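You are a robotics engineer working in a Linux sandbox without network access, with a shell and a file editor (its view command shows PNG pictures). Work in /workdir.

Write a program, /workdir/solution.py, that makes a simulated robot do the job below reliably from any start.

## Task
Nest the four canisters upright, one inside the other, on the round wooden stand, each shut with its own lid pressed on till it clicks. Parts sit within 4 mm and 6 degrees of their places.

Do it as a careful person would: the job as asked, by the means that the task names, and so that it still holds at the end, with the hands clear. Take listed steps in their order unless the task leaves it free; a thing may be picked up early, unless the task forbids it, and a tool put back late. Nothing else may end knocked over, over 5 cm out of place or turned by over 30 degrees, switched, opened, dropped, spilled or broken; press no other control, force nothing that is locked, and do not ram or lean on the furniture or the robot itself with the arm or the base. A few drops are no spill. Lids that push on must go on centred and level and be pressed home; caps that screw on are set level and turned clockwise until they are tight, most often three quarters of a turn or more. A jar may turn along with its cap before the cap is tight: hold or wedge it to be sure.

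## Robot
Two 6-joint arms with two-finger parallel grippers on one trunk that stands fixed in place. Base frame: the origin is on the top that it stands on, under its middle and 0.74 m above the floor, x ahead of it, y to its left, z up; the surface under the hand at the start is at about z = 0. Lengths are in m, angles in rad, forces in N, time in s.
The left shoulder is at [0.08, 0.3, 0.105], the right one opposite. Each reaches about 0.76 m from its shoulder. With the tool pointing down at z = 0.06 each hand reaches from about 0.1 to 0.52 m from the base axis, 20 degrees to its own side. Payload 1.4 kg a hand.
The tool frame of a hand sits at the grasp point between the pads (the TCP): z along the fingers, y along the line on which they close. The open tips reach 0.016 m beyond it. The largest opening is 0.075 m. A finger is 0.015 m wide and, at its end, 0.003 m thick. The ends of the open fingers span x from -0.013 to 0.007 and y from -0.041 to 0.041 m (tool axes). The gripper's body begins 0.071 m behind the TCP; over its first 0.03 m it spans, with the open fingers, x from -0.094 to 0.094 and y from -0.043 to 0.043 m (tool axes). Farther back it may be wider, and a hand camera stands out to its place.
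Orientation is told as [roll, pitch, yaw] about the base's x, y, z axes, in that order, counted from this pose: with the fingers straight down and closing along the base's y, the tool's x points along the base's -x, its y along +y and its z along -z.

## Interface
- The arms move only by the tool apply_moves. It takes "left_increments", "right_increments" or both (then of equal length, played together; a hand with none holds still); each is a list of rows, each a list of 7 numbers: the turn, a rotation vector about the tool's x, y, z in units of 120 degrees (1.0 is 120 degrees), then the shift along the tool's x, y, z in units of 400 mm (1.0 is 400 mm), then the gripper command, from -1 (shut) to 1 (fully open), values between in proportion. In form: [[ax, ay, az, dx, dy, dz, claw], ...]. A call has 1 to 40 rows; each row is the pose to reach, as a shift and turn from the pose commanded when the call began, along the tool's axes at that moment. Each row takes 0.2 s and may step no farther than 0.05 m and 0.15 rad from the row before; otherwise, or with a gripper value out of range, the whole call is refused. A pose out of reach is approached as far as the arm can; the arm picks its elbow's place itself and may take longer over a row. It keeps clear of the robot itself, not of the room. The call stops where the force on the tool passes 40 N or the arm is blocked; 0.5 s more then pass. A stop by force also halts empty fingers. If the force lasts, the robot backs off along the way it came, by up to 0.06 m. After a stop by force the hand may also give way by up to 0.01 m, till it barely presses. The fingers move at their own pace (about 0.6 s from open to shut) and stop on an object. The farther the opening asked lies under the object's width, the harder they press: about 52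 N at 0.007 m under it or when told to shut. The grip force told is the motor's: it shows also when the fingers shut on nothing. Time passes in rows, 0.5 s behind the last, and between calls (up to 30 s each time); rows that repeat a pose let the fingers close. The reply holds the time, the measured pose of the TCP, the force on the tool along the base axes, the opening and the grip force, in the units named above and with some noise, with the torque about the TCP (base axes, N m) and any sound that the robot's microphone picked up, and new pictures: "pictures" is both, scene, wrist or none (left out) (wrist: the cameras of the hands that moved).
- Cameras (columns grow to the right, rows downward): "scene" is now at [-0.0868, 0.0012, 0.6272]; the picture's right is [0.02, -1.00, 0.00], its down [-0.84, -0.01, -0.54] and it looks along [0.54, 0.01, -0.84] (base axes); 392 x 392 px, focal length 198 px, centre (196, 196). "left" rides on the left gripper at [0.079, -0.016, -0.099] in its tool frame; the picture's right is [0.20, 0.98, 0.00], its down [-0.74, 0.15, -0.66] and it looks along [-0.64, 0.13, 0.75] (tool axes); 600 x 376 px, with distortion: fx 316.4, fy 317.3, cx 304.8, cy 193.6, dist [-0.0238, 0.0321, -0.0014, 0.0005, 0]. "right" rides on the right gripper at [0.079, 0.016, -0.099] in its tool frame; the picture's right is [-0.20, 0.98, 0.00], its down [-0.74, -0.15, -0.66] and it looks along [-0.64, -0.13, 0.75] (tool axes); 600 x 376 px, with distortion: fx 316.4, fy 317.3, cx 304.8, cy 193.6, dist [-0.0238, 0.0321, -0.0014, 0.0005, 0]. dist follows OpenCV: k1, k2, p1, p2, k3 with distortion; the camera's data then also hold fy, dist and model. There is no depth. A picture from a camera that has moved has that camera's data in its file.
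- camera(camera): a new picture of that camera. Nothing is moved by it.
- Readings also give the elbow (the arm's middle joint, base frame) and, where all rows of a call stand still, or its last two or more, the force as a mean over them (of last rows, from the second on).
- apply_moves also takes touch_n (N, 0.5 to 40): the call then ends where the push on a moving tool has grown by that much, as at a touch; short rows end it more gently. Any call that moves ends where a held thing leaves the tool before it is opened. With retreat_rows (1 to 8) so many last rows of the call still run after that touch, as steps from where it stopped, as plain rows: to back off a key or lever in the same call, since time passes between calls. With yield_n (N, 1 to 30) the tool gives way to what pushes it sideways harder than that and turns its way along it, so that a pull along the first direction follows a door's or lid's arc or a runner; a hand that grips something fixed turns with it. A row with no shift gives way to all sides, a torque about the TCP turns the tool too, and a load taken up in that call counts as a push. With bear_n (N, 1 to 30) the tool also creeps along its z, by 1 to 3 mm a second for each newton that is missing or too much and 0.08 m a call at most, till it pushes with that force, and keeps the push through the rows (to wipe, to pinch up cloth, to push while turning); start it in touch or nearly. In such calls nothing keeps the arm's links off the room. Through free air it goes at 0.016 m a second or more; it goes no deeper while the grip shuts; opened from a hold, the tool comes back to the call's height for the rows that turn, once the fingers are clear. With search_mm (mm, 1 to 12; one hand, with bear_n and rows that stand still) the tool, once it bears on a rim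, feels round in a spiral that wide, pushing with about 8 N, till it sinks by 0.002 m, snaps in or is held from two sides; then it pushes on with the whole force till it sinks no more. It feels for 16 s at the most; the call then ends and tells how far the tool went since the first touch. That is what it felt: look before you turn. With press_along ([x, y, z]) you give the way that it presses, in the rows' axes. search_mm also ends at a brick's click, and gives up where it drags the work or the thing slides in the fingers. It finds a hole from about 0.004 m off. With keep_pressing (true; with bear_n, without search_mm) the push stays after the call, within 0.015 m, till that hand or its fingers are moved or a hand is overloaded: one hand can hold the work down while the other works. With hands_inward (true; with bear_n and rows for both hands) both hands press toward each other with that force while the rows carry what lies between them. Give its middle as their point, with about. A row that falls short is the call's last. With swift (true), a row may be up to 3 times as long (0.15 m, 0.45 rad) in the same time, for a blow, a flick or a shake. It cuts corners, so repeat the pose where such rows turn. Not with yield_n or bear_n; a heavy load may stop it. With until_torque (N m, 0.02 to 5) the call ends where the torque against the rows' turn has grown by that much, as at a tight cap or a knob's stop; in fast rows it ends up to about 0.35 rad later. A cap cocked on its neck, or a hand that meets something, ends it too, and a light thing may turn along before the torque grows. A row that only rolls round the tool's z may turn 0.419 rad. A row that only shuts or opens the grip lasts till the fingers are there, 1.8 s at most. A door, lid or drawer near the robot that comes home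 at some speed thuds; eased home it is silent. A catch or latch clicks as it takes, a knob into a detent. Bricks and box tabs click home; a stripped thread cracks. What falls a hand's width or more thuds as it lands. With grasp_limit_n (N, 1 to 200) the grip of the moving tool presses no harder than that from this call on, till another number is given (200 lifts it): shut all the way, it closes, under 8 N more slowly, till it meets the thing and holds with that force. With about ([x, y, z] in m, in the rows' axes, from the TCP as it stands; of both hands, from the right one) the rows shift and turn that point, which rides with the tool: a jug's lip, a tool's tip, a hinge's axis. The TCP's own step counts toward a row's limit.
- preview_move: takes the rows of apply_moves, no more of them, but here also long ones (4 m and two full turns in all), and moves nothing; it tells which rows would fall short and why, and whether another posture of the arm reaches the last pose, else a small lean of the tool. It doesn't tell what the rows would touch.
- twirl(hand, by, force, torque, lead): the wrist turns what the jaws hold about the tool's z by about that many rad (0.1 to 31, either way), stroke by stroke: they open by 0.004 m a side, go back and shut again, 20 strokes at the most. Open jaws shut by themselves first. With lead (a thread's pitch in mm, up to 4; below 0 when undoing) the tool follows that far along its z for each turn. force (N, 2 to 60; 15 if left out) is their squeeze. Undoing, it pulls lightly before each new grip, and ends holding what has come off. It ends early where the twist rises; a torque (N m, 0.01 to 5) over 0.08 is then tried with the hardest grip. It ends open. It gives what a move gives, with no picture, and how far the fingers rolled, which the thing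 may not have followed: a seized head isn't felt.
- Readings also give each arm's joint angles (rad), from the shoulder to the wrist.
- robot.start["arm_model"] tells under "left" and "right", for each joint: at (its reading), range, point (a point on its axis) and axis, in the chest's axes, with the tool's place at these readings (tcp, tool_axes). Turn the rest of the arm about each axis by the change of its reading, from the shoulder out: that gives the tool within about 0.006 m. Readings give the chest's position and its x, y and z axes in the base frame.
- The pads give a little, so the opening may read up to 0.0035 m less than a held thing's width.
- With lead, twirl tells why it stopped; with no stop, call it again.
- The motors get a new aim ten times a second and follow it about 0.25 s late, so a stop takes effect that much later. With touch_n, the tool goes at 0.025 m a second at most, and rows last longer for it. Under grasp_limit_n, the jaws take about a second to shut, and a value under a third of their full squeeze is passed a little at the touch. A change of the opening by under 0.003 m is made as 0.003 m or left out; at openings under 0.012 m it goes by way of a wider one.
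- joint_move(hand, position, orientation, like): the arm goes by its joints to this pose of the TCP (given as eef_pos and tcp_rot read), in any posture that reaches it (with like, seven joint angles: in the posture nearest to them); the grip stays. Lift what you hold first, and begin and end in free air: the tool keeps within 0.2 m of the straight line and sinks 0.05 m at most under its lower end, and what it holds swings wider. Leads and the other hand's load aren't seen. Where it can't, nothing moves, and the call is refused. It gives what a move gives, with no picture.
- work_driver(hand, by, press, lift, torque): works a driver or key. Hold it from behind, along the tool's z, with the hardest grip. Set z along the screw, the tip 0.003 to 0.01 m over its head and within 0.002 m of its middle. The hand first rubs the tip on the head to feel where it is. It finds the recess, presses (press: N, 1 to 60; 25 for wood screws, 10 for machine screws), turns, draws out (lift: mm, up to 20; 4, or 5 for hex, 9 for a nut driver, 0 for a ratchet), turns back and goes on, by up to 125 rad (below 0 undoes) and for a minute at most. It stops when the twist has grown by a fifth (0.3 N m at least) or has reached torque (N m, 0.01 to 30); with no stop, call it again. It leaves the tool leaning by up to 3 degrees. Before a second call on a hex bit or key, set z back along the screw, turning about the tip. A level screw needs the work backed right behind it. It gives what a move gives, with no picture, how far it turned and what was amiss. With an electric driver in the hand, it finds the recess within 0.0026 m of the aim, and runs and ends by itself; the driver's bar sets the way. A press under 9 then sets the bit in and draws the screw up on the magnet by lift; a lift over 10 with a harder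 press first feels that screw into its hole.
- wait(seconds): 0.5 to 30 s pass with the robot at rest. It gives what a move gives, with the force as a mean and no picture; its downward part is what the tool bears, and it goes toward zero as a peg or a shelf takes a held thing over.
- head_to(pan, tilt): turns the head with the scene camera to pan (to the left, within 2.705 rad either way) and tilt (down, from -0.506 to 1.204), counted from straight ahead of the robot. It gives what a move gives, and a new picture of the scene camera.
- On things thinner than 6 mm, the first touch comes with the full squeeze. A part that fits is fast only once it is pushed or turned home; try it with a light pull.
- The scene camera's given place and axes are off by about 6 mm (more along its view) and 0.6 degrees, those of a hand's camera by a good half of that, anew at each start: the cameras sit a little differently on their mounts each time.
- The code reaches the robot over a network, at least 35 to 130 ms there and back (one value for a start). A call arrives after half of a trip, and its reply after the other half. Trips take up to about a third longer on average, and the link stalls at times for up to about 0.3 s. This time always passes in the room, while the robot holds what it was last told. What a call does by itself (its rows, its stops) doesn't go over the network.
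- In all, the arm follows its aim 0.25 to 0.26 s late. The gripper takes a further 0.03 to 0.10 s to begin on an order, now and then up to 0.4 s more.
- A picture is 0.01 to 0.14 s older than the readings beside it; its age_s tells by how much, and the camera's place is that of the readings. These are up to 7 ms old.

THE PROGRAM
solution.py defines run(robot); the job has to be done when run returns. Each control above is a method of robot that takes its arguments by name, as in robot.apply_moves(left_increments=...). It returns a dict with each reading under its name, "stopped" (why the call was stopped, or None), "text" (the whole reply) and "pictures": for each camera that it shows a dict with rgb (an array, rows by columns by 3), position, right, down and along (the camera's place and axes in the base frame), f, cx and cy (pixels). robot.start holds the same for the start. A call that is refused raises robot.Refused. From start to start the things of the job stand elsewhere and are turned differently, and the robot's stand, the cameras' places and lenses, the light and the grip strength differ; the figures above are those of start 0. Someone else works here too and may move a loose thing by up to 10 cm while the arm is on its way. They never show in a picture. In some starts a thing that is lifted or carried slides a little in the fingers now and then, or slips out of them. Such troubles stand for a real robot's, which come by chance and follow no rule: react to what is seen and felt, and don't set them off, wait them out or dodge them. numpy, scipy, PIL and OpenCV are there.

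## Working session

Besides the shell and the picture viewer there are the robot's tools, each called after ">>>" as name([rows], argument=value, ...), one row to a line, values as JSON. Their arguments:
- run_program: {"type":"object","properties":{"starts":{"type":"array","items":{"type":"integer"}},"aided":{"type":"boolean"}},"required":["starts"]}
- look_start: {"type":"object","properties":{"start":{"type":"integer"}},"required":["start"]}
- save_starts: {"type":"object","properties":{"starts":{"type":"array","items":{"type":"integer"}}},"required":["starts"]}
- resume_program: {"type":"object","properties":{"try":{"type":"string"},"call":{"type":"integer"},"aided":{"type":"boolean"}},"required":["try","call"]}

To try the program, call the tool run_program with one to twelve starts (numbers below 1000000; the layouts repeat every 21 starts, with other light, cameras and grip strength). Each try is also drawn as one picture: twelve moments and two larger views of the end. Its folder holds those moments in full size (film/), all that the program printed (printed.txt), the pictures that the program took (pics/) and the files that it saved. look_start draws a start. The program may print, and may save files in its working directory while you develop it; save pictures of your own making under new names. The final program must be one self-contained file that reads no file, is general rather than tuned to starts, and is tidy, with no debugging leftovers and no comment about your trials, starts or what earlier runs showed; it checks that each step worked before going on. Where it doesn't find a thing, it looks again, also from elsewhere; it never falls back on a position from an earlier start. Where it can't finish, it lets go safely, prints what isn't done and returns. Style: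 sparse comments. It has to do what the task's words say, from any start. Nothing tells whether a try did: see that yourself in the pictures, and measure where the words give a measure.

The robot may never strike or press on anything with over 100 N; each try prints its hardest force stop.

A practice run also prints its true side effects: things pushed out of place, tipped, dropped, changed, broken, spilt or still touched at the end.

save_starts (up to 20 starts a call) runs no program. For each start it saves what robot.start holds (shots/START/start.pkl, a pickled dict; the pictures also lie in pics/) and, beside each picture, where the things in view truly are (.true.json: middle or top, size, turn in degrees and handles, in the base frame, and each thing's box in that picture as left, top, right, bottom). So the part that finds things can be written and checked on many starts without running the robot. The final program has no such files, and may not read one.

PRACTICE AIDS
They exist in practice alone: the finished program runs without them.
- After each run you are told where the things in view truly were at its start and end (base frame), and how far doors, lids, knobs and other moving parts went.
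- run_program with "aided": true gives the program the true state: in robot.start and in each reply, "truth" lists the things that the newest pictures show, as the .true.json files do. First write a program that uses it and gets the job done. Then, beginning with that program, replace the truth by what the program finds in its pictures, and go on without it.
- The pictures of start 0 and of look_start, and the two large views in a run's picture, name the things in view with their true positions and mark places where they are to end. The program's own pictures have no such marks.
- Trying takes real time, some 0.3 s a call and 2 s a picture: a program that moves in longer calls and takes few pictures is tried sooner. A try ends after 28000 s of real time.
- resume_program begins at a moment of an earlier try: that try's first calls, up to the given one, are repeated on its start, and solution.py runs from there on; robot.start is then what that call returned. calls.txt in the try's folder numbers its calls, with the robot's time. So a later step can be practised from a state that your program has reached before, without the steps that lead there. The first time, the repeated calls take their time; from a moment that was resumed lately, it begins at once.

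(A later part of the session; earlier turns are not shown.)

```bash
cd /workdir/dev; cat src/p2.py src/p3.py
```

```text
def finger_points(opening, sign, fractions):
    """Points along the four long edges of a finger, in the tool frame."""
    z, near, far, thick = (np.interp(fractions, range(4), column) for column in FINGER.T)
    return np.array([np.c_[x, sign * (opening / 2 + t), z] for x in (near, far) for t in (0 * thick, thick)])


def leeway(joints):
    return np.minimum(joints - JOINT_LOW, JOINT_HIGH - joints).min(-1)


class Arm:
    """One arm: its kinematics, its camera, and where it truly is."""

    def __init__(self, name, belief):
        self.name, self.belief = name, belief
        self.side = 1 if name == 'left' else -1
        self.mirror = np.array([1., self.side, 1.])
        self.base = BASE * self.mirror
        first = len(ERROR_SPREAD) * (self.side < 0)
        self.slot = slice(first, first + len(ERROR_SPREAD))
        self.joints, self.mount, self.trim, self.looked_from = np.zeros((4, 6))
        self.load = self.load_axes = self.errand = self.command = self.view = None
        self.grip, self.load_width, self.free_z, self.tries = FULL_OPENING, 0., 0., 0
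        self.parked = self.in_step = False

    def read(self, reply):
        axes = Rotation.from_euler('xyz', reply[self.name + '_tcp_rot']).as_matrix() @ DOWN
        self.trail([self.solve(np.array(reply[self.name + '_eef_pos']), axes)[0]], PLAY)
        self.opening = reply[self.name + '_gripper_width']

    def trail(self, postures, slack):
        """The base joint has play, so the arm follows only once that is taken up."""
        for posture in postures:
            self.joints = self.joints.clip(posture - slack, posture + slack)

    def heading(self, place):
        return np.arctan2(place[..., 1] - self.base[1], place[..., 0] - self.base[0])

    def reach(self, place):
        return norm((place - self.base)[..., :2])

    def solve(self, place, axes):
        """Joint angles for one or many tool poses, and the room that is left to the arm's limits."""
        axes = axes * np.outer(self.mirror, self.mirror)
        wrist = (place - self.base) * self.mirror + axes @ WRIST
        heading = np.arctan2(wrist[..., 1], wrist[..., 0])
        local = turn(-heading[..., None] * UP) @ axes @ DOWN
        pitch = np.arctan2(local[..., 0, 2], local[..., 2, 2])
        r = norm(wrist[..., :2]) - SHOULDER_R + WRIST_LINK * np.sin(pitch)
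        z = wrist[..., 2] - SHOULDER_Z + WRIST_LINK * np.cos(pitch)
        span = np.hypot(r, z)
        shoulder = np.arctan2(r, z) - np.arccos(
            np.clip((UPPER_ARM ** 2 + span ** 2 - FOREARM ** 2) / (2 * UPPER_ARM * span), -1, 1))
        elbow = np.pi + FOREARM_BEND - np.arccos(
            np.clip((UPPER_ARM ** 2 + FOREARM ** 2 - span ** 2) / (2 * UPPER_ARM * FOREARM), -1, 1))
        joints = np.stack([-heading, shoulder, elbow, np.pi + pitch - shoulder - elbow,
                           np.pi / 2 - np.arcsin(local[..., 1, 2].clip(-1, 1)),
                           np.arctan2(local[..., 1, 0], local[..., 1, 1])], -1)
        return joints, np.minimum(leeway(joints), 5 * (UPPER_ARM + FOREARM - span))

    def skeleton(self, joints):
        """A point on each joint's axis, the axes, and the tool's pose, for one or many postures."""
        first, shoulder, elbow, wrist, tilt, roll = np.moveaxis(joints, -1, 0)[..., None]
        x, y, z = np.eye(3)
        plane = turn(-first * z)
        upper = plane @ turn(shoulder * y)
        fore = plane @ turn((shoulder + elbow - FOREARM_BEND) * y)
        link = plane @ turn((shoulder + elbow + wrist - np.pi) * y)
        hand = link @ turn((tilt - np.pi / 2) * x)
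        tool = hand @ turn(roll * z) @ DOWN
        points = np.cumsum([0 * plane @ z, plane @ [SHOULDER_R, 0, SHOULDER_Z], UPPER_ARM * upper @ z,
                            FOREARM * fore @ z, -WRIST_LINK * link @ z, 0 * plane @ z, -tool @ WRIST], 0)
        points = points * self.mirror + self.base
        axes = np.array([-plane @ z] + [plane @ y] * 3 + [link @ x, hand @ z]) * self.mirror * self.side
        return points[:6], axes, (points[6], tool * np.outer(self.mirror, self.mirror))

    def give(self, joints, force, at=np.zeros(3)):
        """How far the command must lead the joints for a force at a point of the tool frame."""
        points, axes, (place, tool) = self.skeleton(joints)
        return np.moveaxis(np.cross(axes, place + tool @ at - points) @ force, 0, -1) / STIFFNESS

    def sag(self, joints):
        if not self.load:
            return self.give(joints, .5 * UP)
        middle = self.load_axes @ (self.belief.mean[self.load.slot][:3] + self.load.top / 2 * UP)
        return self.give(joints, .5 * UP) + self.give(joints, self.load.weight * UP, middle)

    def lag(self):
        return self.command - self.joints - self.sag(self.joints)

    def error_basis(self, joints):
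        """How each of the errors shifts and turns the tool."""
        points, axes, (place, tool) = self.skeleton(joints)

        def shift(direction):
            return np.concatenate([direction + 0 * place, 0 * place], -1)

        def twist(direction, about):
            return np.concatenate([np.cross(direction, place - about), direction + 0 * place], -1)

        by_joint = np.concatenate([np.cross(axes, place - points), axes], -1)
        upper, fore = np.diff(points[1:4], axis=0)
        masses = [(points[1] + upper / 2, 12), (points[2] + fore / 2, 10), ((points[4] + place) / 2, 11),
                  (place, self.load.weight if self.load else 0)]
        flexes = [by_joint[i] * sum(weight * np.cross(axes[i], points[i] - at)[..., 2:] for at, weight in masses[i - 1:])
                  for i in (1, 2, 3)]
        gains = by_joint * np.moveaxis(joints - [0, .3, 1.5, 1.2, 1.57, 0], -1, 0)[..., None]
        tool_axes = np.moveaxis(tool, -1, 0)
        return np.stack([*map(shift, np.eye(3)), *(twist(axis, self.base) for axis in np.eye(3)), *by_joint[1:],
                         *gains, *flexes, shift(upper), shift(fore), twist(upper / UPPER_ARM, points[1]),
                         twist(fore / FOREARM, points[2]), twist(np.cross(axes[0], axes[1]), points[1]),
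                         *map(shift, tool_axes), *(twist(axis, place) for axis in tool_axes),
                         *[shift(0 * UP)] * 3], -1)

    def error(self, joints):
        return np.split(self.error_basis(joints) @ self.belief.mean[self.slot], 2, -1)

    def pose(self, joints=None):
        """Where the tool truly is, now or at other readings."""
        joints = self.joints if joints is None else joints
        (place, axes), (shift, twist) = self.skeleton(joints)[2], self.error(joints)
        return place + shift, turn(twist) @ axes

    def posture(self, places, axes, rounds=3):
        """What the joints read when the tool truly is at these poses, and the room left to their limits."""
        joints, room = self.solve(places, axes)
        for _ in range(rounds):
            shift, twist = self.error(joints)
            joints, room = self.solve(places - shift, turn(-twist) @ axes)
        return joints, room

    def state(self, place, axes):
        """A pose as heading, reach, height, yaw against the heading, outward pitch and sideways tilt."""
        heading = self.heading(place)
        tilt, pitch, yaw = Rotation.from_matrix(turn(-heading * UP) @ axes @ DOWN).as_euler('xyz')
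        return np.array([heading, self.reach(place), place[2], yaw, -pitch, tilt])

    def poses(self, states):
        heading, reach, z, yaw, pitch, tilt = states.T
        axes = Rotation.from_euler('xyz', np.stack([tilt, -pitch, heading + yaw], -1)).as_matrix() @ DOWN
        return self.base + ring(reach, z, heading), axes

    def lookout(self, heading, reach, z):
        """The posture at this place whose tool points down most steeply."""
        states = np.array([[heading, reach, z, 0, pitch, 0] for pitch in np.arange(.1, .9, .03)])
        joints, room = self.posture(*self.poses(states), 1)
        return joints[np.argmax(room > .07)]

    def load_frame(self):
        place, axes = self.pose()
        return place, axes @ self.load_axes

    def hold(self):
        """How the hand holds its load."""
        state = self.belief.mean[self.load.slot]
        level = turn(-np.r_[state[3:], 0])
        return Hold(self.load, -level @ state[:3], level @ self.load_axes.T, self.opening, self.opening)

    def aim(self, view, pose=None):
        """Puts the view's camera where it is believed to be."""
        place, axes = pose or self.pose()
        view.eye = place + axes @ ((CAMERA_AT + self.mount[:3]) * self.mirror)
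        view.axes = axes @ (turn(self.mount[3:]) @ turn(CAMERA_TURN) * np.outer(self.mirror, [self.side, 1, 1]))
        view.lens = np.zeros(3) if pose else self.belief.mean[self.slot][-3:]

    def mask_fingers(self, view):
        self.aim(view, (np.zeros(3), np.eye(3)))
        view.blind[:] = 0
        for sign in (-1, 1):
            for section in range(3):
                view.cover(view.blind, finger_points(self.opening, sign, [section, section + 1]).reshape(-1, 3), 5)
        view.cover(view.blind, np.mgrid[-60:9:68, -70:71:140, -90:-58:31].reshape(3, -1).T * MM, 6)

    def calibrate_mount(self, views):
        """Finds how the camera sits on the hand from the outline of the fully open fingers."""
        points, tangents = [], []
        for sign in (-1, 1):
            for edge, stop in ((1, 1.95), (2, 1.8)):
                fractions = np.linspace(.05, stop, 18)
                line = finger_points(FULL_OPENING, sign, fractions)[edge]
                points.append(line)
                tangents.append(finger_points(FULL_OPENING, sign, fractions + .01)[edge] - line)
            points.append(finger_points(FULL_OPENING, sign, [0])[:2].mean(0))
            tangents.append([[0, MM, 0]])
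        points, tangents = np.vstack(points), 1e3 * np.vstack(tangents)
        tool = np.zeros(3), np.eye(3)
        view = views[0]
        self.mount = np.zeros(6)
        self.aim(view, tool)
        normals = view.normals(points, tangents)
        shifts = np.mgrid[-8:9, -8:9, -8:9].reshape(3, -1).T * 1.5 * MM
        pixels = view.project(points - shifts[:, None] * self.mirror)
        score = 0
        for each in views:
            grey = cv2.GaussianBlur(np.log(each.light), (0, 0), 1.6).mean(2)
            slope = abs((view.read(np.dstack(np.gradient(grey)[::-1]), pixels) * normals).sum(-1))
            score = score + (slope / (slope + .02)).mean(1)
        self.mount[:3] = shifts[score.argmax()]
        stiffness = np.diag(np.repeat([3 * MM, .005], 3) ** -2.)
        for reach in (4, 3, 2, 1.5, 1, 1):
            self.aim(view, tool)
            pixels, normals = view.project(points), view.normals(points, tangents)
            offsets, scores = np.array([each.nearest_edges(pixels, normals, reach) for each in views]).swapaxes(0, 1)
            by_shift = view.by_shift(points, normals)
            rows = np.c_[-by_shift * self.mirror, np.cross(by_shift, points - view.eye) * self.mirror * self.side]
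            weighted = rows.T * 4 / len(views)
            self.mount += np.linalg.solve(weighted * scores.sum(0) @ rows + stiffness,
                                          weighted @ (scores * offsets).sum(0) - stiffness @ self.mount)

    def links(self, joints):
        """Spheres along the arm's links: their middles and radii."""
        points, _, (place, tool) = self.skeleton(joints)
        grip = place + tool @ [WRIST[0], 0, -.11]
        parts = [(points[0], points[1], 3, .05), (points[1], points[2], 9, .036), (points[2], points[3], 8, .05),
                 (points[3], points[4], 3, .042), (points[4], grip, 3, .034)]
        middles = np.concatenate([np.linspace(a, b, count, axis=-2) for a, b, count, _ in parts], -2)
        return middles, np.concatenate([[radius] * count for _, _, count, radius in parts])

    def hand(self, opening):
        """Spheres that stand for the fingers, the gripper's body and the camera, in the tool frame."""
        fingers = [finger_points(opening, sign, np.r_[0, .33, .67, 1:2:.25, 2, 3]).reshape(-1, 3) for sign in (-1, 1)]
        body = np.mgrid[-84:-3:20, -33:34:22, -91:-71:19].reshape(3, -1).T * MM
        camera = CAMERA_AT * self.mirror
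        stalk = np.linspace(camera, [WRIST[0], 0, -.14], 6)[1:]
        middles = np.vstack(fingers + [body, stalk, camera])
        return middles, np.r_[np.zeros(2 * len(fingers[0])), [10 * MM] * (len(body) + len(stalk)), 21 * MM]


def distance(points, place, radius, top):
    """How far the points are from an upright cylinder."""
    aside, above = np.hypot(points[..., 0] - place[0], points[..., 1] - place[1]) - radius, points[..., 2] - top
    return np.where((aside > 0) & (above > 0), np.hypot(aside, above), np.maximum(aside, above))


class Hold:
    """A way to hold a thing: the tool's pose from the thing's origin, for a hand that comes along x."""

    def __init__(self, thing, offset, axes, opening, width, tips=False):
        self.thing, self.offset, self.axes = thing, offset, axes
        self.opening, self.width, self.tips = opening, width, tips
        self.pitch = np.arccos(-axes[2, 2].clip(-1, 1))

    @classmethod
    def choices(cls, thing):
        """Lids and shut canisters are held by the knob, narrow canisters across, wide ones by the rim."""
        for pitch in (.05, .2, .33, .46, .6, .74, .86):
            axes = turn([0, -pitch, 0]) @ DOWN
            tip = axes @ [(-.5 + 5 * pitch) * MM, 0, FINGER[0, 0]]
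            lowest = (axes @ [FINGER[0, 1], 0, FINGER[0, 0]])[2]
            if thing.has_knob:
                yield cls(thing, np.r_[-tip[:2], thing.lid_z + SKIRT + 3.5 * MM - lowest], axes, 45 * MM, 2 * KNOB_R)
            elif 2 * thing.radius < FULL_OPENING - 10 * MM:
                yield cls(thing, np.r_[-tip[:2], thing.height - 24 * MM - lowest], axes, FULL_OPENING, 2 * thing.radius)
            else:
                for side in (-1, 1):
                    wall = np.array([0, side * (thing.radius - WALL / 2), thing.height - 11 * MM])
                    yield cls(thing, wall - axes @ [-3 * MM, 0, 5 * MM], axes, 30 * MM, WALL + 2 * MM)

    @classmethod
    def far_choices(cls, thing):
        """The hand reaches farthest on its side: a fingertip rests on a lid, or the fingers pinch a near wall."""
        for pitch, side in product(np.arange(.7, 1.21, .05), (-1, 1)):
            lean, sin, cos = turn([0, -pitch, 0]), np.sin(pitch), np.cos(pitch)
            axes = lean @ DOWN @ turn(side * np.pi / 2 * UP)
            if thing.is_lid:
                tip = lean @ [-FINGER[0, 3], 0, -FINGER[0, 0]]
                yield cls(thing, [-.66 * thing.radius, 0, SKIRT] - tip, axes, 0., 0.)
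            elif not thing.lid:
                z = PINCHED * thing.height * cos
                opening = ((thing.height - z) * sin + 5 * MM) / (1 - sin ** 2 / 2)
                tips = [-thing.radius - 2 * MM + cos * opening / 2, 0, z]
                yield cls(thing, tips - FINGER[0, 0] * axes[:, 2], axes, opening, WALL + 2 * MM, True)

    def tool(self, places, yaws):
< truncated lines 275-286 >
...ove."""

    def __init__(self, belief, arms):
        self.belief, self.arms = belief, arms
        self.table, self.steepest = None, 1.

    def obstacles(self, arm):
        """Upright cylinders: the thing, its place, radius and top, and the margin for doubt."""
        yield None, np.zeros(3), 50 * MM, 1., 0.
        yield None, arm.base * [1, -1, 1], 120 * MM, 1., 0.
        for thing in self.belief.standing():
            place, doubt = self.belief.place(thing), 0. if thing.confirmed else 20 * MM
            if thing.has_knob:
                yield thing, place, KNOB_R + doubt, place[2] + thing.top, doubt / 4
            yield thing, place, thing.width + doubt, place[2] + thing.top - 16 * MM * thing.has_knob, doubt / 4

    @staticmethod
    def from_body(arm, places, axes):
        """How far the hand stays from the zones round the robot's body, which it refuses to enter."""
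        middles, radii = arm.hand(30 * MM)
        hand = places[:, None] + middles @ axes.swapaxes(1, 2)
        return (np.minimum(distance(hand, arm.base, 70 * MM, .16), distance(hand, 0 * UP, 60 * MM, 1.)) - radii).min(1)

    def clearance(self, arm, places, axes, opening, hold=None, touching=()):
        """How far the arm, the hand and its load stay from everything, at each of the poses."""
        middles, radii = arm.hand(opening)
        hand = places[:, None] + middles @ axes.swapaxes(1, 2)
        links, link_radii = arm.links(arm.solve(places, axes)[0])
        points, radii = np.hstack([hand, links]), np.r_[radii, link_radii]
        nearest = [(hand[..., 2] - radii[:len(middles)]).min(1) + 10 * MM, self.from_body(arm, places, axes)]
        if hold:
            origins, width = hold.origins(places, axes), hold.thing.width
            origins[:, 2] -= width * hold.tilts(axes)
            nearest += [distance(origins, arm.base, 55 * MM + width, 1.), origins[:, 2] + 5 * MM + bool(touching)]
        for thing, place, radius, top, doubt in self.obstacles(arm):
            if hold and thing is hold.thing and thing not in touching:
                continue
            counted = radii > 0 if thing in touching else radii >= 0
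            nearest.append((distance(points[:, counted], place, radius, top) - radii[counted]).min(1) - doubt)
            if hold and thing not in touching:
                nearest.append(distance(origins, place, radius + width, top) - doubt + 7 * MM * bool(touching))
        return np.min(nearest, 0)

    def stance(self, arm, hold, place, rise, touching, force=0., care=1.):
        """The best yaw for going straight up or down at the place, and its merit; None if there is none."""
        turns = np.array([0, -.35, .35, -.7, .7, -1.05, 1.05, -1.4, 1.4])
        heights = np.linspace(0, rise, 4)
        places, axes = hold.tool(place + np.tile(heights, len(turns))[:, None] * UP,
                                 arm.heading(place) + turns.repeat(len(heights)))
        joints, room = arm.posture(places, axes, 1)
        pressed = (joints + arm.give(joints, -force * UP))[::len(heights)]
        room = np.minimum(room.reshape(len(turns), -1).min(1), leeway(pressed))
        if room.max() < .05 * care:
            return None
        gaps = self.clearance(arm, places, axes, hold.opening, hold, touching).reshape(len(turns), -1).min(1)
        gaps = np.minimum(gaps, self.from_body(arm, *arm.skeleton(pressed)[2]))
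        merit = np.minimum(gaps, ROOMY) / ROOMY - .25 * abs(turns) + 2 * np.minimum(room, .12)
        merit[(gaps < TIGHT * care) | (room < .05 * care)] = -np.inf
        return (arm.heading(place) + turns[merit.argmax()], merit.max()) if merit.max() > -np.inf else None

    def waypoints(self, arm, start, goal, lean, count):
        """Random postures over the start, over the goal and in between."""
        random = self.belief.random
        first, last = (arm.state(*arm.pose(posture)) for posture in (start, goal))
        low, high = sorted([first[2], last[2]])
        parts = random.uniform(-.5, 1.5, count).clip(0, 1)
        states = first + parts[:, None] * (last - first)
        states[:, :4] += random.normal(size=(count, 4)) * [.25, .1, 0, .4] * random.random((count, 1))
        states[::2, 1] += (parts * (1 - parts) * random.uniform(-1, 1, count))[::2]
        states[:, 2] = random.uniform(low, max(high, .27), count)
        states[::3, 2] = high
        states[:, 4] += lean * random.random(count) ** 2
        postures, room = arm.posture(*arm.poses(states), 1)
        return postures[room > .03]

    @staticmethod
    def cheapest(postures, least, clearance, neighbours):
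        """The best way from the first posture to the last: its postures' numbers and its legs' clearances."""
        lengths = norm((postures[:, None] - postures) * LEVERS)
        linked = lengths.argsort(1).argsort(1) <= neighbours * np.r_[3, np.ones(len(postures) - 2), 3][:, None]
        costs, checked = csr_matrix((linked | linked.T) * (lengths + .03)), {}
        for _ in range(400):
            totals, following = dijkstra(costs, indices=len(postures) - 1, return_predecessors=True)
            if totals[0] > 50:
                break
            nodes = [0]
            while following[nodes[-1]] >= 0:
                nodes.append(following[nodes[-1]])
            legs = list(zip(nodes, nodes[1:]))
            if all(leg in checked for leg in legs):
                return nodes, [checked[leg] for leg in legs]
            for a, b in set(legs) - set(checked):
                gaps = clearance(np.linspace(postures[a], postures[b], int(lengths[a, b] / (15 * MM)) + 3))
                checked[a, b] = checked[b, a] = gaps.min()
                cramped = lengths[a, b] * 6 * np.maximum(1 - gaps / ROOMY, 0).mean()
                costs[a, b] = costs[b, a] = costs[a, b] + (cramped if gaps.min() > min(least[[a, b]]) else 100)
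        return None

    def route(self, arm, start, goal, opening, hold=None, cares=(2., 1.)):
        """A way between two postures, as a list of legs (posture, clearance); None if there is none."""
        lean = .8 if not hold else .11 if hold.thing.is_full else .3

        def clearance(postures):
            places, axes = arm.pose(postures)
            gaps = self.clearance(arm, places, axes, opening, hold)
            return np.where(hold.tilts(axes) > lean + .04, -1., gaps) if hold else gaps

        for care in cares:
            postures = np.vstack([start, self.waypoints(arm, start, goal, lean, 150 if care > 1 else 2000), goal])
            gaps = clearance(postures)
            keep = np.r_[True, gaps[1:-1] > TIGHT * care + 3 * MM, True]
            postures, least = postures[keep], np.minimum(gaps[keep] - MM, TIGHT * care)
            way = self.cheapest(postures, least, clearance, 12)
            if way:
                postures = postures[way[0]]
                nodes, gaps = self.cheapest(postures, least[way[0]], clearance, len(postures))
                return list(zip(postures[nodes[1:]], gaps))
        return None

    def goal(self, thing, seat):
        """Where the thing belongs on its seat, how high it has to hover over that, and what it may touch."""
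        if not isinstance(seat, Thing):
            return seat, HOVER, (thing,)
        depth = OVERLAP if thing.is_lid else seat.height - (RECESS_Z if seat.is_stand else FLOOR)
        below = [other for other in self.belief.standing() if other.seat is seat] + seat.stack
        return self.belief.place(seat) + (seat.height - depth) * UP, depth + 22 * MM, (thing, *below)

    def delivery(self, arm, hold, seat, care=1.):
        """The stance in which the held thing can be put on its seat, which may be a spot on the table."""
        if isinstance(seat, Thing) and hold.pitch > self.steepest:
            return None
        force = 28. * (hold.thing.is_lid and isinstance(seat, Thing))
        return self.stance(arm, hold, *self.goal(hold.thing, seat), force, care)

    def lift(self, thing):
        """How high the thing is lifted, and what the fingers may come close to."""
        return self.goal(thing, thing.seat)[1:] if thing.seat else (HOVER, (thing,))

    def nudge(self, thing):
        """The best arm, hold and yaw for shifting the thing within its seat."""
        options = [(arm, hold, self.stance(arm, hold, self.belief.place(thing), HOVER, self.lift(thing)[1], care=.5))
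                   for arm in self.arms for hold in Hold.choices(thing)]
        options = [option for option in options if option[2]]
        if not options:
            raise Trouble(f'no way to centre the {thing.name}')
        arm, hold, (yaw, _) = max(options, key=lambda option: option[2][1] - 1.2 * option[1].pitch)
        return arm, hold, yaw

    def drag(self, thing):
        """The best move that draws a far thing nearer; None if there is none."""
        place, best = self.belief.place(thing), (30 * MM, None)
        for arm, hold, aside in product(self.arms, Hold.far_choices(thing), (0, -.3, .3, -.6, .6)):
            if thing.seat or not .56 < arm.reach(place) < .87:
                continue
            yaw, lengths = arm.heading(place), np.arange(0, .125 if thing.is_lid else .3, 10 * MM)
            path = np.vstack([place + HOVER / 2 * UP, place - ring(lengths, 0, yaw + aside + 0 * lengths)])
            places, axes = hold.tool(path, np.full(len(path), yaw))
            gaps = self.clearance(arm, places, axes, hold.opening, hold, (thing,))
            usable = (arm.posture(places, axes, 1)[1] > .03) & (gaps > TIGHT + 2 * MM) & (arm.reach(path) > .5)
            count = np.cumprod(usable).sum()
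            if count > 2 and (thing.is_lid or arm.reach(path[count - 1]) < .55):
                gain = arm.reach(place) - arm.reach(path[count - 1])
                merit = gain + 3 * (min(gaps[:count].min(), ROOMY) - TIGHT) - .05 * (hold.pitch - .7)
                best = (merit, (arm, hold, yaw, path[count - 1])) if merit > best[0] else best
        return best[1]

    def assess(self, thing, seats, care=1.):
        """How nearly the thing can be brought to one of the seats, and the move that does it, if there is one."""
        place, (rise, touching) = self.belief.place(thing), self.lift(thing)
        holds = list(Hold.choices(thing))
        picks = {(arm, hold): self.stance(arm, hold, place, rise, touching, 0., care)
                 for arm in self.arms for hold in holds}
        level = 0
        for seat in seats:
            ends = {(arm, hold): self.delivery(arm, hold, seat, care) for arm, hold in picks}
            for arm in self.arms:
                level = max(level, any(picks[arm, hold] for hold in holds) + any(ends[arm, hold] for hold in holds))
            options = [(arm, hold) for arm, hold in picks if picks[arm, hold] and ends[arm, hold]]
            options.sort(key=lambda option: 1.2 * option[1].pitch - picks[option][1] - ends[option][1])
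            for arm, hold in options[:4]:
                level = 3
                goal, hover, _ = self.goal(thing, seat)
                places = np.array([place + rise * UP, goal + hover * UP])
                start, end = arm.posture(*hold.tool(places, [picks[arm, hold][0], ends[arm, hold][0]]))[0]
                if (self.route(arm, start, end, hold.opening, hold)
                        and self.route(arm, arm.joints, start, hold.opening)):
                    return 5, (arm, hold, picks[arm, hold][0], seat)
        move = None if any(picks.values()) else self.drag(thing)
        return (4, move) if move else (level + .5 * any(picks.values()), None)

    def spots(self, thing, near):
        """Free spots on the table for the thing, best first; they suit the arm that is nearest to a place."""
        places = np.mgrid[0:.7:.02, -.9:.9:.02, 0:1].reshape(3, -1).T
        arm, other = sorted(self.arms, key=lambda arm: arm.reach(near))
        inside = -(places[:, :2] @ self.table[:, :2].T + self.table[:, 2]).max(1) - .6 * thing.width
        gaps = np.min([norm((places - place)[:, :2]) - radius - thing.width - .25 * min(top, .14)
                       for each, place, radius, top, _ in self.obstacles(arm) if each is not thing], 0)
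        away = norm(places - self.belief.place(thing))
        merit = np.minimum(gaps, 50 * MM) - .5 * np.maximum(abs(arm.reach(places) - .35) - .05, 0) - .04 * away
        nearest = np.minimum(arm.reach(places), other.reach(places))
        usable = (inside > 0) & (gaps > 0) & (nearest > .24) & (nearest < .56) & (away > 40 * MM * (not thing.holder))
        chosen = []
        for place in places[usable][np.argsort(-merit[usable])]:
            if len(chosen) < 14 and all(norm(place - spot) > 70 * MM for spot in chosen):
                chosen.append(place)
        return chosen

    def imagine(self, mover, spot, thing, seats):
        """How nearly the thing could be brought to a seat if the mover stood at the spot."""
        kept = self.belief.mean.copy()
        self.belief.mean[mover.slot][:2] = spot[:2]
        level = self.assess(thing, seats, 1.3)[0]
        self.belief.mean = kept
        return level

    def next_move(self, thing, seats, spared=()):
        """The move (arm, hold, yaw, seat) that brings the thing to a seat, or else one that helps toward that."""
        level, move = self.assess(thing, seats)
        if move or len(spared) > 2:
            return move
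        ends = [self.belief.place(thing), self.goal(thing, seats[0])[0]]
        standing = self.belief.standing(*spared)
        bases = [other.seat for other in standing]
        parties = [other for other in standing if other is thing or other is seats[0]]
        others = sorted(set(standing) - set(parties),
                        key=lambda other: norm(ends - self.belief.place(other)).min() - other.width - other.top)
        best = level, None
        for mover in parties + others:
            if mover.is_stand or mover in bases or (mover.seat and mover is not thing):
                continue
            if mover not in parties and self.imagine(mover, np.full(2, 9.), thing, seats) <= best[0]:
                continue
            levels = []
            for spot in self.spots(mover, ends[mover is thing]):
                levels.append((self.imagine(mover, spot, thing, seats), spot))
                if sum(reached == 5 for reached, _ in levels) > 2:
                    break
            top = max((reached for reached, _ in levels), default=0)
            if top > best[0]:
                move = self.next_move(mover, [spot for reached, spot in levels if reached == top], (*spared, thing))
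                best = (top, move) if move else best
            if best[0] == 5:
                break
        return best[1]

    def plan(self, thing, seat):
        """The next move. A hand that leans less works more exactly, so things are moved nearer if that allows it."""
        for self.steepest in (.62, .76, .9):
            move = self.next_move(thing, [seat])
            if move:
                break
        self.steepest = 1.
        return move
```

```bash
cd /workdir/dev; sed -n 1,310p src/p4.py
```

```text
class Driver:
    """Moves the arms and takes pictures."""

    def __init__(self, robot):
        self.robot = robot
        self.belief = Belief()
        self.arms = [Arm(name, self.belief) for name in ('left', 'right')]
        self.planner = Planner(self.belief, self.arms)
        self.sounds, self.calls = '', 0
        self.first_view = self.head_view(robot.start)
        for arm in self.arms:
            arm.command, arm.view = arm.joints, View(robot.start['pictures'][arm.name])

    def take(self, reply):
        for arm in self.arms:
            arm.read(reply)
        return reply

    def call(self, control, **arguments):
        self.calls += 1
        try:
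            reply = self.take(getattr(self.robot, control)(**arguments))
        except self.robot.Refused as refusal:
            raise Trouble(str(refusal)) from refusal
        self.sounds += str(reply.get('heard'))
        return reply

    def send(self, arm, postures, preview=False, **options):
        path = np.vstack([arm.command, postures])
        places, axes = arm.skeleton(path)[2]
        steps = np.maximum(norm(np.diff(places, axis=0)) / .04, norm(turn_of(axes[1:] @ axes[:-1].swapaxes(1, 2))) / .12)
        path = np.vstack([np.linspace(a, b, int(count) + 2)[1:] for a, b, count in zip(path, path[1:], steps)])
        path = path.clip(JOINT_LOW, JOINT_HIGH)
        for part in np.array_split(path, (len(path) + 39) // 40):
            (origin, frame), (places, axes) = arm.skeleton(arm.command)[2], arm.skeleton(part)[2]
            rows = np.c_[turn_of(frame.T @ axes) / (2 * np.pi / 3), (places - origin) @ frame / .4,
                         np.full(len(part), 2 * arm.grip / FULL_OPENING - 1)]
            moves = {arm.name + '_increments': rows.tolist()}
            if preview and 'fall short' in self.robot.preview_move(**moves)['text']:
                raise Trouble('the arm cannot press there')
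            arm.trail(part, PLAY + STICTION)
            reply = self.call('apply_moves', **moves, **options)
            arm.command = arm.joints if reply['stopped'] else part[-1]
            if arm.load and ('left the tool' in str(reply['stopped'])
                             or arm.opening < min(arm.load_width / 2, arm.load_width - 2.5 * MM)):
                raise Trouble(f'the {self.note_drop(arm).name} slipped out')
            if reply['stopped']:
                arm.in_step = False
                raise Trouble(reply['stopped'])
        return reply

    def note_drop(self, arm):
        """Supposes that the load has fallen straight down, on its seat or on the table."""
        thing, place = arm.load, self.belief.place(arm.load) * [1, 1, 0]
        arm.load = thing.holder = None
        arm.in_step = thing.confirmed = False
        if isinstance(arm.errand, Thing):
            goal = self.planner.goal(thing, arm.errand)[0]
            if norm((goal - place)[:2]) < 20 * MM:
                thing.seat, place[2] = arm.errand, goal[2]
        self.belief.put(thing, place, 10 * MM, *((2 * MM, .05) if thing.seat else ()))
        return thing

    def get_in_step(self, arm):
        """Makes the commanded pose known; the hand has to be in free air."""
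        place, axes = arm.skeleton(arm.joints)[2]
        joints = arm.joints
        self.call('joint_move', hand=arm.name, position=place.tolist(),
                  orientation=Rotation.from_matrix(axes @ DOWN).as_euler('xyz').tolist())
        arm.command, arm.in_step = joints, True

    def drive(self, arm, wanted):
        """Takes the arm through postures, and gives by how much its joints then miss the last one."""
        lead = np.linspace(arm.lag(), arm.trim, len(wanted) + 1)[1:]
        self.send(arm, wanted + arm.sag(wanted) + lead)
        if arm.in_step and (abs(arm.lag()) > BLOCKED).any():
            arm.in_step = False
            self.send(arm, [arm.joints])
            raise Trouble('the hand is held up')
        return wanted[-1] - arm.joints

    def glide(self, arm, axes, *places):
        """Goes through the places in straight lines."""
        here, now = arm.pose()
        path, frames = [], []
        for place in places:
            twist = turn_of(axes @ now.T)
            parts = eased(1 + (norm(place - here) + .1 * norm(twist)) / (12 * MM))[:, None]
            path.append(here + parts * (place - here))
            frames.append(turn(parts * twist) @ now)
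            here, now = place, axes
        return self.drive(arm, arm.posture(np.vstack(path), np.vstack(frames))[0])

    def settle(self, arm, place, axes, tolerance, slack=None, hop=HOP):
        """Goes to a true pose. The joints stick, so a miss is mended by coming down anew."""
        for attempt in range(10):
            miss = self.glide(arm, axes, *[place + hop * UP] * (attempt > 0), place)
            arm.trim = (arm.trim + .6 * miss).clip(-BLOCKED / 2, BLOCKED / 2)
            miss = (place - arm.pose()[0]) / (1 + .15 * attempt)
            if norm(miss[:2]) < tolerance and abs(miss[2]) < (slack or 2 * tolerance + .5 * MM):
                return
        raise Trouble('the hand does not get there')

    def travel(self, arm, *goals):
        """Goes to the first of the postures to which there is a free way."""
        routes = (self.planner.route(arm, arm.joints, goal, arm.opening, arm.load and arm.hold(), cares)
                  for cares in ((2., 1.), (.7, .4)) for goal in goals)
        legs = next(filter(None, routes), None)
        if not legs:
            raise Trouble('no free way')
        postures = [arm.joints]
        for via, clearance in legs:
            length, step = norm((via - postures[-1]) * LEVERS), np.clip(clearance, 10 * MM, 22 * MM if arm.load else 35 * MM)
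            postures += [*(postures[-1] + eased(length / step)[:, None] * (via - postures[-1])), via]
        arm.trim, arm.parked, arm.free_z = np.zeros(6), False, 0.
        self.drive(arm, np.array(postures[1:]))
        arm.free_z = arm.pose(postures[-1])[0][2]

    def back_off(self, arm):
        """Rises straight to the height at which the hand arrived."""
        place, axes = arm.pose()
        if place[2] < arm.free_z - 10 * MM:
            self.glide(arm, axes, np.r_[place[:2], arm.free_z])
        if not arm.in_step:
            self.get_in_step(arm)

    def bear_down(self, arm, force):
        """Lets the hand rest where it is and push straight down."""
        return self.send(arm, [arm.joints + arm.give(arm.joints, -force * UP)] * 2, preview=force > 0)

    def ease_off(self, arm):
        """Takes the push off, in two goes, as the arm springs back."""
        for _ in range(2):
            self.bear_down(arm, 0.)

    def set_grip(self, arm, opening, force=200):
        arm.grip = opening
        self.send(arm, [arm.command], grasp_limit_n=force)

    def mask_arms(self, view, arms):
        for arm in arms:
            for middle, radius in zip(*arm.links(arm.joints)):
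                depth = (middle - view.eye) @ view.axes[:, 2]
                if depth > radius:
                    cv2.circle(view.blind, view.project(middle).round().astype(int).tolist(),
                               int((radius + 15 * MM) * view.picture['f'] / depth), 1, -1)
            place, axes = arm.pose()
            view.cover(view.blind, place + arm.hand(arm.opening)[0] @ axes.T, 4)

    def head_view(self, reply):
        view = View(self.take(reply)['pictures']['scene'])
        self.mask_arms(view, self.arms)
        return view

    def snapshot(self, arm):
        return self.send(arm, [arm.command], pictures='wrist')

    def hand_view(self, arm, reply):
        view = arm.view = View(self.take(reply)['pictures'][arm.name])
        arm.mask_fingers(view)
        arm.aim(view)
        self.mask_arms(view, [other for other in self.arms if other is not arm])
        return view


class Worker(Driver):
    """Finds the things and does the job."""

    def __init__(self, robot):
        super().__init__(robot)
        self.things = self.belief.things

    # Finding things

    def survey(self):
        """Finds all the things; the area that they span is known to be table."""
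        for arm in self.arms:
            if not arm.in_step:
                self.glide(arm, *arm.pose(arm.lookout(arm.heading(arm.pose()[0]), .34, .22))[::-1])
                self.get_in_step(arm)
            self.park(arm)
        self.search([self.first_view] + self.head_views())
        self.sweep()
        self.find_all()
        footprints = [self.belief.place(thing) + ring(thing.radius, 0, around(16)) for thing in self.belief.present]
        self.planner.table = ConvexHull(np.vstack(footprints + [arm.base for arm in self.arms])[:, :2]).equations

    def head_views(self):
        return [self.head_view(self.call('head_to', pan=pan, tilt=.9)) for pan in (-.5, .5)]

    def glance(self, arm):
        """Looks with the head over the arm's side of the table, and tells whether something was moved."""
        view = self.head_view(self.call('head_to', pan=.4 * arm.side, tilt=.9))
        return sum(self.belief.follow(thing, view) for thing in self.belief.standing() if not thing.seat)

    def nearest_arm(self, thing):
        return min(self.arms, key=lambda arm: arm.reach(self.belief.place(thing)))

    def search(self, views):
        """Gives the things that are not found their likeliest places in the views, the surest first."""
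        finds = {}
        while True:
            for thing in self.belief.present:
                if not thing.found and thing not in finds:
                    finds[thing] = max((self.belief.spot(thing, view) for view in views), key=lambda find: find[1])
            best = max(finds, key=lambda thing: finds[thing][1] + .3 * (not thing.is_lid), default=None)
            if not best:
                return
            place, score = finds[best]
            if score > .25:
                self.belief.relocate(best, place)
            finds = {thing: find for thing, find in finds.items() if norm(find[0] - place) > thing.width + best.width}
            if not best.found:
                return

    def observe(self, arm, reply, things, reach=.65):
        """Tracks the things, nearest first; tells for each whether it was seen, missed or hidden."""
        view = self.hand_view(arm, reply)
        self.belief.drift(arm)
        distances = {thing: norm(self.belief.place(thing) - view.eye) for thing in things if thing.found}
        seen = {thing: self.belief.track(thing, view, arm) if distances[thing] < reach else None
                for thing in sorted(distances, key=lambda thing: (not thing.holder, distances[thing]))}
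        for thing in seen:
            if seen[thing] is False and not thing.holder:
                thing.confirmed = False
        return seen

    def look(self, arm, *needed):
        """Updates the belief from a new picture, and tells whether the last of the needed things showed in it."""
        seen = self.observe(arm, self.snapshot(arm), self.belief.present, .45)
        for thing in needed:
            if seen[thing] is False and not thing.holder:
                raise Trouble(f'the {thing.name} is not where it was')
        return bool(seen[needed[-1]])

    def lose(self, thing):
        if thing.seat is None or thing.seat.confirmed:
            thing.not_at.append(self.belief.place(thing))
            thing.found = thing.confirmed = thing.in_place = False
            thing.seat = None

    def sweep(self):
        """Looks over the table with both hands, which also shows how their cameras and readings are off."""
        shots = []
        for arm in self.arms:
            self.use(arm)
            self.set_grip(arm, FULL_OPENING)
            for reach, z, headings in ((.21, .19, (1.15, .6, .05, -.5, -1.)), (.36, .21, (-.8, -.3, .2, .7))):
                for heading in headings:
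                    self.travel(arm, arm.lookout(heading * arm.side, reach, z))
                    shots.append((arm, self.snapshot(arm)))
            arm.calibrate_mount([View(reply['pictures'][arm.name]) for each, reply in shots if each is arm])
        things = self.belief.present
        for _ in range(4):
            results = [self.observe(arm, reply, things) for arm, reply in shots]
            for thing in results[0]:
                if not thing.confirmed and any(result[thing] is False for result in results):
                    self.lose(thing)
            things = [thing for thing in self.belief.present if not thing.found]
            if not things:
                return
            self.search([self.hand_view(arm, reply) for arm, reply in shots])

    def go_to_see(self, arm, things, postures, costs):
        """Goes to that one of the postures from which the things show best for its cost."""
        gaps = self.planner.clearance(arm, *arm.pose(postures), arm.opening, arm.load and arm.hold())
        merits, now = 30 * np.minimum(gaps - 15 * MM, 0) - costs - 10 * (leeway(postures) < .03), arm.joints
        arm.mask_fingers(arm.view)
        for i, arm.joints in enumerate(postures):
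            arm.aim(arm.view)
            merits[i] += np.mean([min(self.belief.share(thing, arm.view), .7) for thing in things])
        arm.joints = now
        self.travel(arm, *postures[np.argsort(-merits)[:3]])

    def overlook(self, arm, things, aside=0.):
        """Takes the empty hand to where its camera looks down on the things."""
        place = self.belief.place(things[0]) + things[0].top * UP
        postures = np.array([arm.lookout(arm.heading(place) + aside + turned, reach, z) for turned in (-.2, 0, .2)
                             for reach in np.clip(arm.reach(place) - np.arange(0, .3, .05), .17, .5)
                             for z in (.12, .17, .22, .26)])
        places, axes = arm.pose(postures)
        rays = places + axes @ (CAMERA_AT * arm.mirror) - place
        self.go_to_see(arm, things, postures, abs(norm(rays) - .2) - .5 * rays[:, 2] / norm(rays))

    def inspect(self, thing):
        arm = self.nearest_arm(thing)
        self.use(arm)
        self.belief.loosen(thing, 5 * MM)
        for aside in (0, .35, -.35):
            if thing.confirmed or not thing.found:
                return
            self.overlook(arm, [thing], aside)
            if self.observe(arm, self.snapshot(arm), self.belief.present)[thing] is False and not thing.seat:
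                break
        if not thing.confirmed:
            self.lose(thing)

    def find_all(self):
        for attempt in range(6):
            for thing in self.belief.standing():
                if not thing.confirmed and (thing.seat is None or thing.seat.confirmed):
                    self.inspect(thing)
            if all(thing.confirmed for thing in self.belief.present):
                return
            if attempt % 3 == 2:
                for thing in self.belief.present:
                    thing.not_at = []
                self.sweep()
            elif not all(thing.found for thing in self.belief.present):
                for arm in self.arms:
```

```bash
cd /workdir/dev; sed -n 310,603p src/p4.py
```

```text
                for arm in self.arms:
                    self.park(arm)
                self.search(self.head_views())
        raise Trouble('cannot find the ' + ', '.join(t.name for t in self.belief.present if not t.confirmed))

    # Handling things

    def park(self, arm):
        if not arm.parked:
            self.travel(arm, arm.lookout(1.65 * arm.side, .22, .21))
            arm.parked = True

    def use(self, arm):
        for other in self.arms:
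            if other is not arm:
                self.park(other)

    def approach(self, arm, hold, yaw, rise):
        """Brings the fingers down to the thing, looking at it on the way."""
        thing = hold.thing
        start = self.belief.place(thing)

        def above(height):
            return hold.tool(self.belief.place(thing) + height * UP, yaw)

        self.set_grip(arm, hold.opening)
        self.travel(arm, arm.posture(*above(rise))[0])
        self.belief.loosen(thing, .5 * MM)
        seen = False
        for height, following, tolerance in ((HOVER, 5 * MM, 2 * MM), (5 * MM, 0., MM)):
            if height < rise and not seen:
                self.glide(arm, *above(height)[::-1])
            seen |= self.look(arm, thing)
            if norm(self.belief.place(thing) - start) > 12 * MM:
                raise Trouble(f'the {thing.name} has moved')
            self.settle(arm, *above(following), tolerance, 1.5 * tolerance)
        if not seen and not thing.seat:
            thing.confirmed = False
            raise Trouble(f'the {thing.name} does not show')

    def drag(self, arm, hold, yaw, spot):
        """Presses a fingertip on a lid and draws it to the spot."""
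        thing = hold.thing
        self.approach(arm, hold, yaw, HOVER / 2)
        start, tip = self.belief.place(thing), arm.pose()[0]
        self.bear_down(arm, DRAG_FORCE)
        path = start + eased(norm(spot - start) / (10 * MM))[:, None] * (spot - start)
        postures = arm.posture(*hold.tool(path, np.full(len(path), yaw)))[0]
        push = DRAG_FORCE * (.5 * (spot - start) / norm(spot - start) - UP)
        self.send(arm, postures + arm.sag(postures) + arm.give(postures, push))
        self.ease_off(arm)
        self.belief.put(thing, start + (arm.pose()[0] - tip) * [1, 1, 0], 10 * MM)
        thing.confirmed = False
        self.back_off(arm)

    def grasp(self, arm, hold, yaw, rise):
        thing = hold.thing
        self.approach(arm, hold, yaw, rise)
        self.set_grip(arm, 0., 10 + 12 * thing.weight)
        if not hold.width - 5 * MM < arm.opening < hold.width + 5 * MM:
            arm.in_step = False
            self.set_grip(arm, hold.opening)
            self.belief.loosen(thing, 5 * MM)
            raise Trouble(f'the grip on the {thing.name} failed')
        place, axes = arm.pose()
        frame = turn(yaw * UP)
        offset, doubt = (self.belief.place(thing) - place) @ frame, (1.5 * MM, .7 * MM, .012)
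        if hold.tips:
            frame, doubt = frame @ turn([0, -hold.pitch, 0]), (3 * MM, 4 * MM, .06)
            offset = np.array([thing.radius - WALL / 2, 0, -FINGER[0, 0] - PINCHED * thing.height])
        arm.load, arm.load_axes, thing.holder, thing.seat = thing, axes.T @ frame, arm, None
        arm.load_width, thing.in_place = arm.opening, False
        self.belief.put(thing, offset, *doubt)

    def pick(self, arm, hold, yaw):
        self.grasp(arm, hold, yaw, self.planner.lift(hold.thing)[0])
        self.back_off(arm)
        self.look(arm, hold.thing)
        self.glance(arm)

    def fetch(self, arm, hold, yaw, spot):
        """The pinch tips a far canister toward the hand, which rights it once it is near enough."""
        self.grasp(arm, hold, yaw, HOVER / 2)
        place, axes = hold.tool(spot + HOVER / 2 * UP, yaw)
        self.glide(arm, axes, place)
        self.glide(arm, turn(ring(hold.pitch - .28, 0, yaw + np.pi / 2)) @ axes, place + HOVER / 2 * UP)
        self.look(arm, hold.thing)

    def hover(self, arm, seat, yaw, offset, tolerance):
        place = self.planner.goal(arm.load, seat)[0]
        self.settle(arm, *arm.hold().tool(place + offset, yaw), tolerance)

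    def peek(self, arm, seat, yaw, sides):
        """Holds the load beside the seat so that both show; tells whether they did."""
        place, rise, _ = self.planner.goal(arm.load, seat)
        grid = np.array([[-back, side * aside, -down] for back in (0, .6, 1.3, 2, 2.6) for side in sides
                         for aside in (.4, .8, 1.3, 2) for down in (0, .4)])
        offsets = grid * [seat.radius, seat.radius, rise] @ turn(yaw * UP).T
        poses = arm.hold().tool(place + rise * UP + offsets, np.full(len(grid), yaw))
        self.go_to_see(arm, [seat], arm.posture(*poses)[0], 2 * norm(offsets))
        return self.look(arm, arm.load, seat)

    def let_go(self, arm):
        """Opens the hand; gives where the load was left."""
        thing = arm.load
        place = self.belief.place(thing)
        arm.load = thing.holder = None
        arm.in_step = False
        self.set_grip(arm, next(Hold.choices(thing)).opening)
        return place

    def press(self, arm, canister, yaw):
        """Sets the held lid on the canister and pushes harder and harder until it clicks."""
        lid = arm.load
        self.hover(arm, canister, yaw, (OVERLAP + 9 * MM) * UP, 1.5 * MM)
        self.look(arm, lid, canister)
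        self.hover(arm, canister, yaw, (OVERLAP + 4 * MM) * UP, .6 * MM)
        goal = self.planner.goal(lid, canister)[0]
        self.glide(arm, *arm.hold().tool(goal - 2 * MM * UP, yaw)[::-1])
        self.bear_down(arm, 3.)
        try:
            if self.belief.place(lid)[2] < goal[2] + 4 * MM:
                self.set_grip(arm, 0., 35)
                for force in np.arange(6., 35., 4.):
                    self.bear_down(arm, force)
                    if 'snap' in self.sounds:
                        return
        finally:
            self.ease_off(arm)
        self.belief.loosen(canister, 2 * MM)
        self.belief.loosen(lid, MM, MM, .01)
        raise Trouble(f'the {lid.name} did not click')

    def shut(self, arm, canister, yaw):
        lid, self.sounds = arm.load, ''
        try:
            self.press(arm, canister, yaw)
        except Trouble:
            if 'snap' not in self.sounds or not arm.load:
                raise
        self.let_go(arm)
        canister.lid, lid.in_place, canister.in_place = lid, True, False
        for inner in [lid] + [other for other in self.belief.present if other.seat is canister]:
            canister.weight += inner.weight
            canister.is_full |= inner is not lid
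            self.belief.present.remove(inner)
        self.belief.loosen(canister, 1.5 * MM)
        self.back_off(arm)

    def land(self, arm, seat, yaw, goal, height):
        """Lowers the load from that height onto the goal, and leaves it there."""
        thing = arm.load
        self.settle(arm, *arm.hold().tool(goal - 1.5 * MM * UP, yaw), .6 * MM if isinstance(seat, Thing) else 4 * MM,
                    3 * MM, height + 1.5 * MM)
        self.belief.put(thing, np.r_[self.let_go(arm)[:2], goal[2]], 2 * MM)
        thing.seat = seat if isinstance(seat, Thing) else None
        self.back_off(arm)

    def nest(self, arm, seat, yaw):
        thing = arm.load
        height = seat.height - RECESS_Z + 5 * MM if seat.is_stand else 6 * MM
        self.hover(arm, seat, yaw, (height + 4 * MM) * UP, 1.5 * MM)
        self.look(arm, thing, seat)
        self.hover(arm, seat, yaw, height * UP, MM)
        self.land(arm, seat, yaw, self.planner.goal(thing, seat)[0], height)

    def centre(self, thing, seat):
        """Checks from above how well the thing stands in its seat, and corrects that."""
        arm = self.nearest_arm(seat)
        self.use(arm)
        self.belief.loosen(seat, MM)
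        for aside in (0, .3, -.3):
            self.overlook(arm, [seat, thing], aside)
            seen = self.observe(arm, self.snapshot(arm), self.belief.present, .45)
            if seen[thing] and seen[seat]:
                break
        else:
            raise Trouble(f'the {thing.name} does not show in its place')
        miss = (self.belief.place(thing) - self.belief.place(seat)) * [1, 1, 0]
        allowed = (4 if thing.lid else 2.8) if seat.is_stand else min(1.2 + .4 * thing.nudges, 3)
        thing.in_place = norm(miss) < allowed * MM
        if not thing.in_place:
            thing.nudges += 1
            arm, hold, yaw = self.planner.nudge(thing)
            arm.errand, arm.tries = seat, 0
            self.use(arm)
            self.grasp(arm, hold, yaw, HOVER)
            goal = self.belief.place(thing) - miss
            goal[2], height = self.planner.goal(thing, seat)[0][2], 17 * MM if seat.is_stand else 6 * MM
            for place in (goal + miss, goal):
                self.glide(arm, *arm.hold().tool(place + height * UP, yaw)[::-1])
            self.land(arm, seat, yaw, goal, height)

    def deliver(self, arm, seat):
        """Puts the load on its seat, which is a thing or a spot on the table."""
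        thing, on_table = arm.load, not isinstance(seat, Thing)
        stance = self.planner.delivery(arm, arm.hold(), seat, .3)
        if not stance:
            raise Trouble(f'no room to put the {thing.name} down')
        yaw = stance[0]
        rise = self.planner.goal(thing, seat)[1]
        self.belief.loosen(thing, .3 * MM, .3 * MM, .003)
        if not on_table:
            self.belief.loosen(seat, .5 * MM)
            if not sum(self.peek(arm, seat, yaw, sides) for sides in ([[1], [-1]] if thing.is_lid else [[1, -1]])):
                raise Trouble(f'the {seat.name} does not show')
        self.travel(arm, arm.posture(*arm.hold().tool(self.planner.goal(thing, seat)[0] + rise * UP, yaw))[0])
        if on_table:
            self.look(arm, thing)
            self.land(arm, seat, yaw, seat, HOP)
        else:
            self.hover(arm, seat, yaw, rise * UP, 2 * MM)
            (self.shut if thing.is_lid else self.nest)(arm, seat, yaw)

    def advance(self, thing, seat):
        """Puts the thing on its seat, or does one move that helps toward that."""
        if thing.seat is seat and not thing.is_lid:
            return self.centre(thing, seat)
        move = self.planner.plan(thing, seat)
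        if not move:
            raise Trouble(f'no way to bring the {thing.name} to the {seat.name}')
        arm, hold, yaw, arm.errand = move
        arm.tries = 0
        self.use(arm)
        if self.glance(arm):
            return
        if hold.tips:
            self.fetch(*move)
        elif not hold.opening:
            self.drag(*move)
        else:
            self.pick(arm, hold, yaw)
            self.deliver(arm, arm.errand)

    def unload(self, arm):
        """Tries the delivery again, or else puts the load on the table."""
        seat = arm.errand
        arm.tries += 1
        if arm.tries > 3 or not isinstance(seat, Thing) or not seat.confirmed:
            if not all(thing.found for thing in self.belief.present):
                self.search(self.head_views())
            spots = self.planner.spots(arm.load, arm.pose()[0])
            seat = next((spot for care in (1., .3) for spot in spots
                         if self.planner.delivery(arm, arm.hold(), spot, care)), None)
            if seat is None:
                raise Trouble(f'no free spot for the {arm.load.name}')
        self.deliver(arm, seat)

    def free(self, arm):
        self.back_off(arm)
        if arm.load:
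            self.unload(arm)

    def withdraw(self, arm):
        """Takes the hand clear. A load that can go nowhere else is lowered until something bears it."""
        arm.errand = None
        with suppress(Trouble):
            self.free(arm)
        if arm.load:
            place, axes = arm.pose()
            path = place - np.linspace(0, self.belief.place(arm.load)[2], 30)[:, None] * UP
            with suppress(Trouble):
                self.send(arm, arm.posture(path, np.array([axes] * len(path)))[0], touch_n=8)
        if arm.load:
            self.let_go(arm)
        self.back_off(arm)
        self.park(arm)

    def undone(self):
        return [(self.things[thing], self.things[seat]) for thing, seat in STEPS if not self.things[thing].in_place]

    def work(self):
        troubles = []
        while self.undone() and self.calls < MOST_CALLS and all(troubles.count(each) < 7 for each in troubles):
            try:
                if self.planner.table is None:
                    self.survey()
                for arm in self.arms:
                    self.free(arm)
                self.find_all()
                self.advance(*self.undone()[0])
            except (Trouble, np.linalg.LinAlgError) as trouble:
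                troubles.append(str(trouble))
        for arm in self.arms * 2:
            with suppress(Trouble):
                self.withdraw(arm)
        for thing, seat in self.undone():
            print(f'Not done: the {thing.name} is not known to sit right on or in the {seat.name}.')
        if self.undone() and troubles:
            print('Last trouble:', troubles[-1])


def run(robot):
    Worker(robot).work()
```

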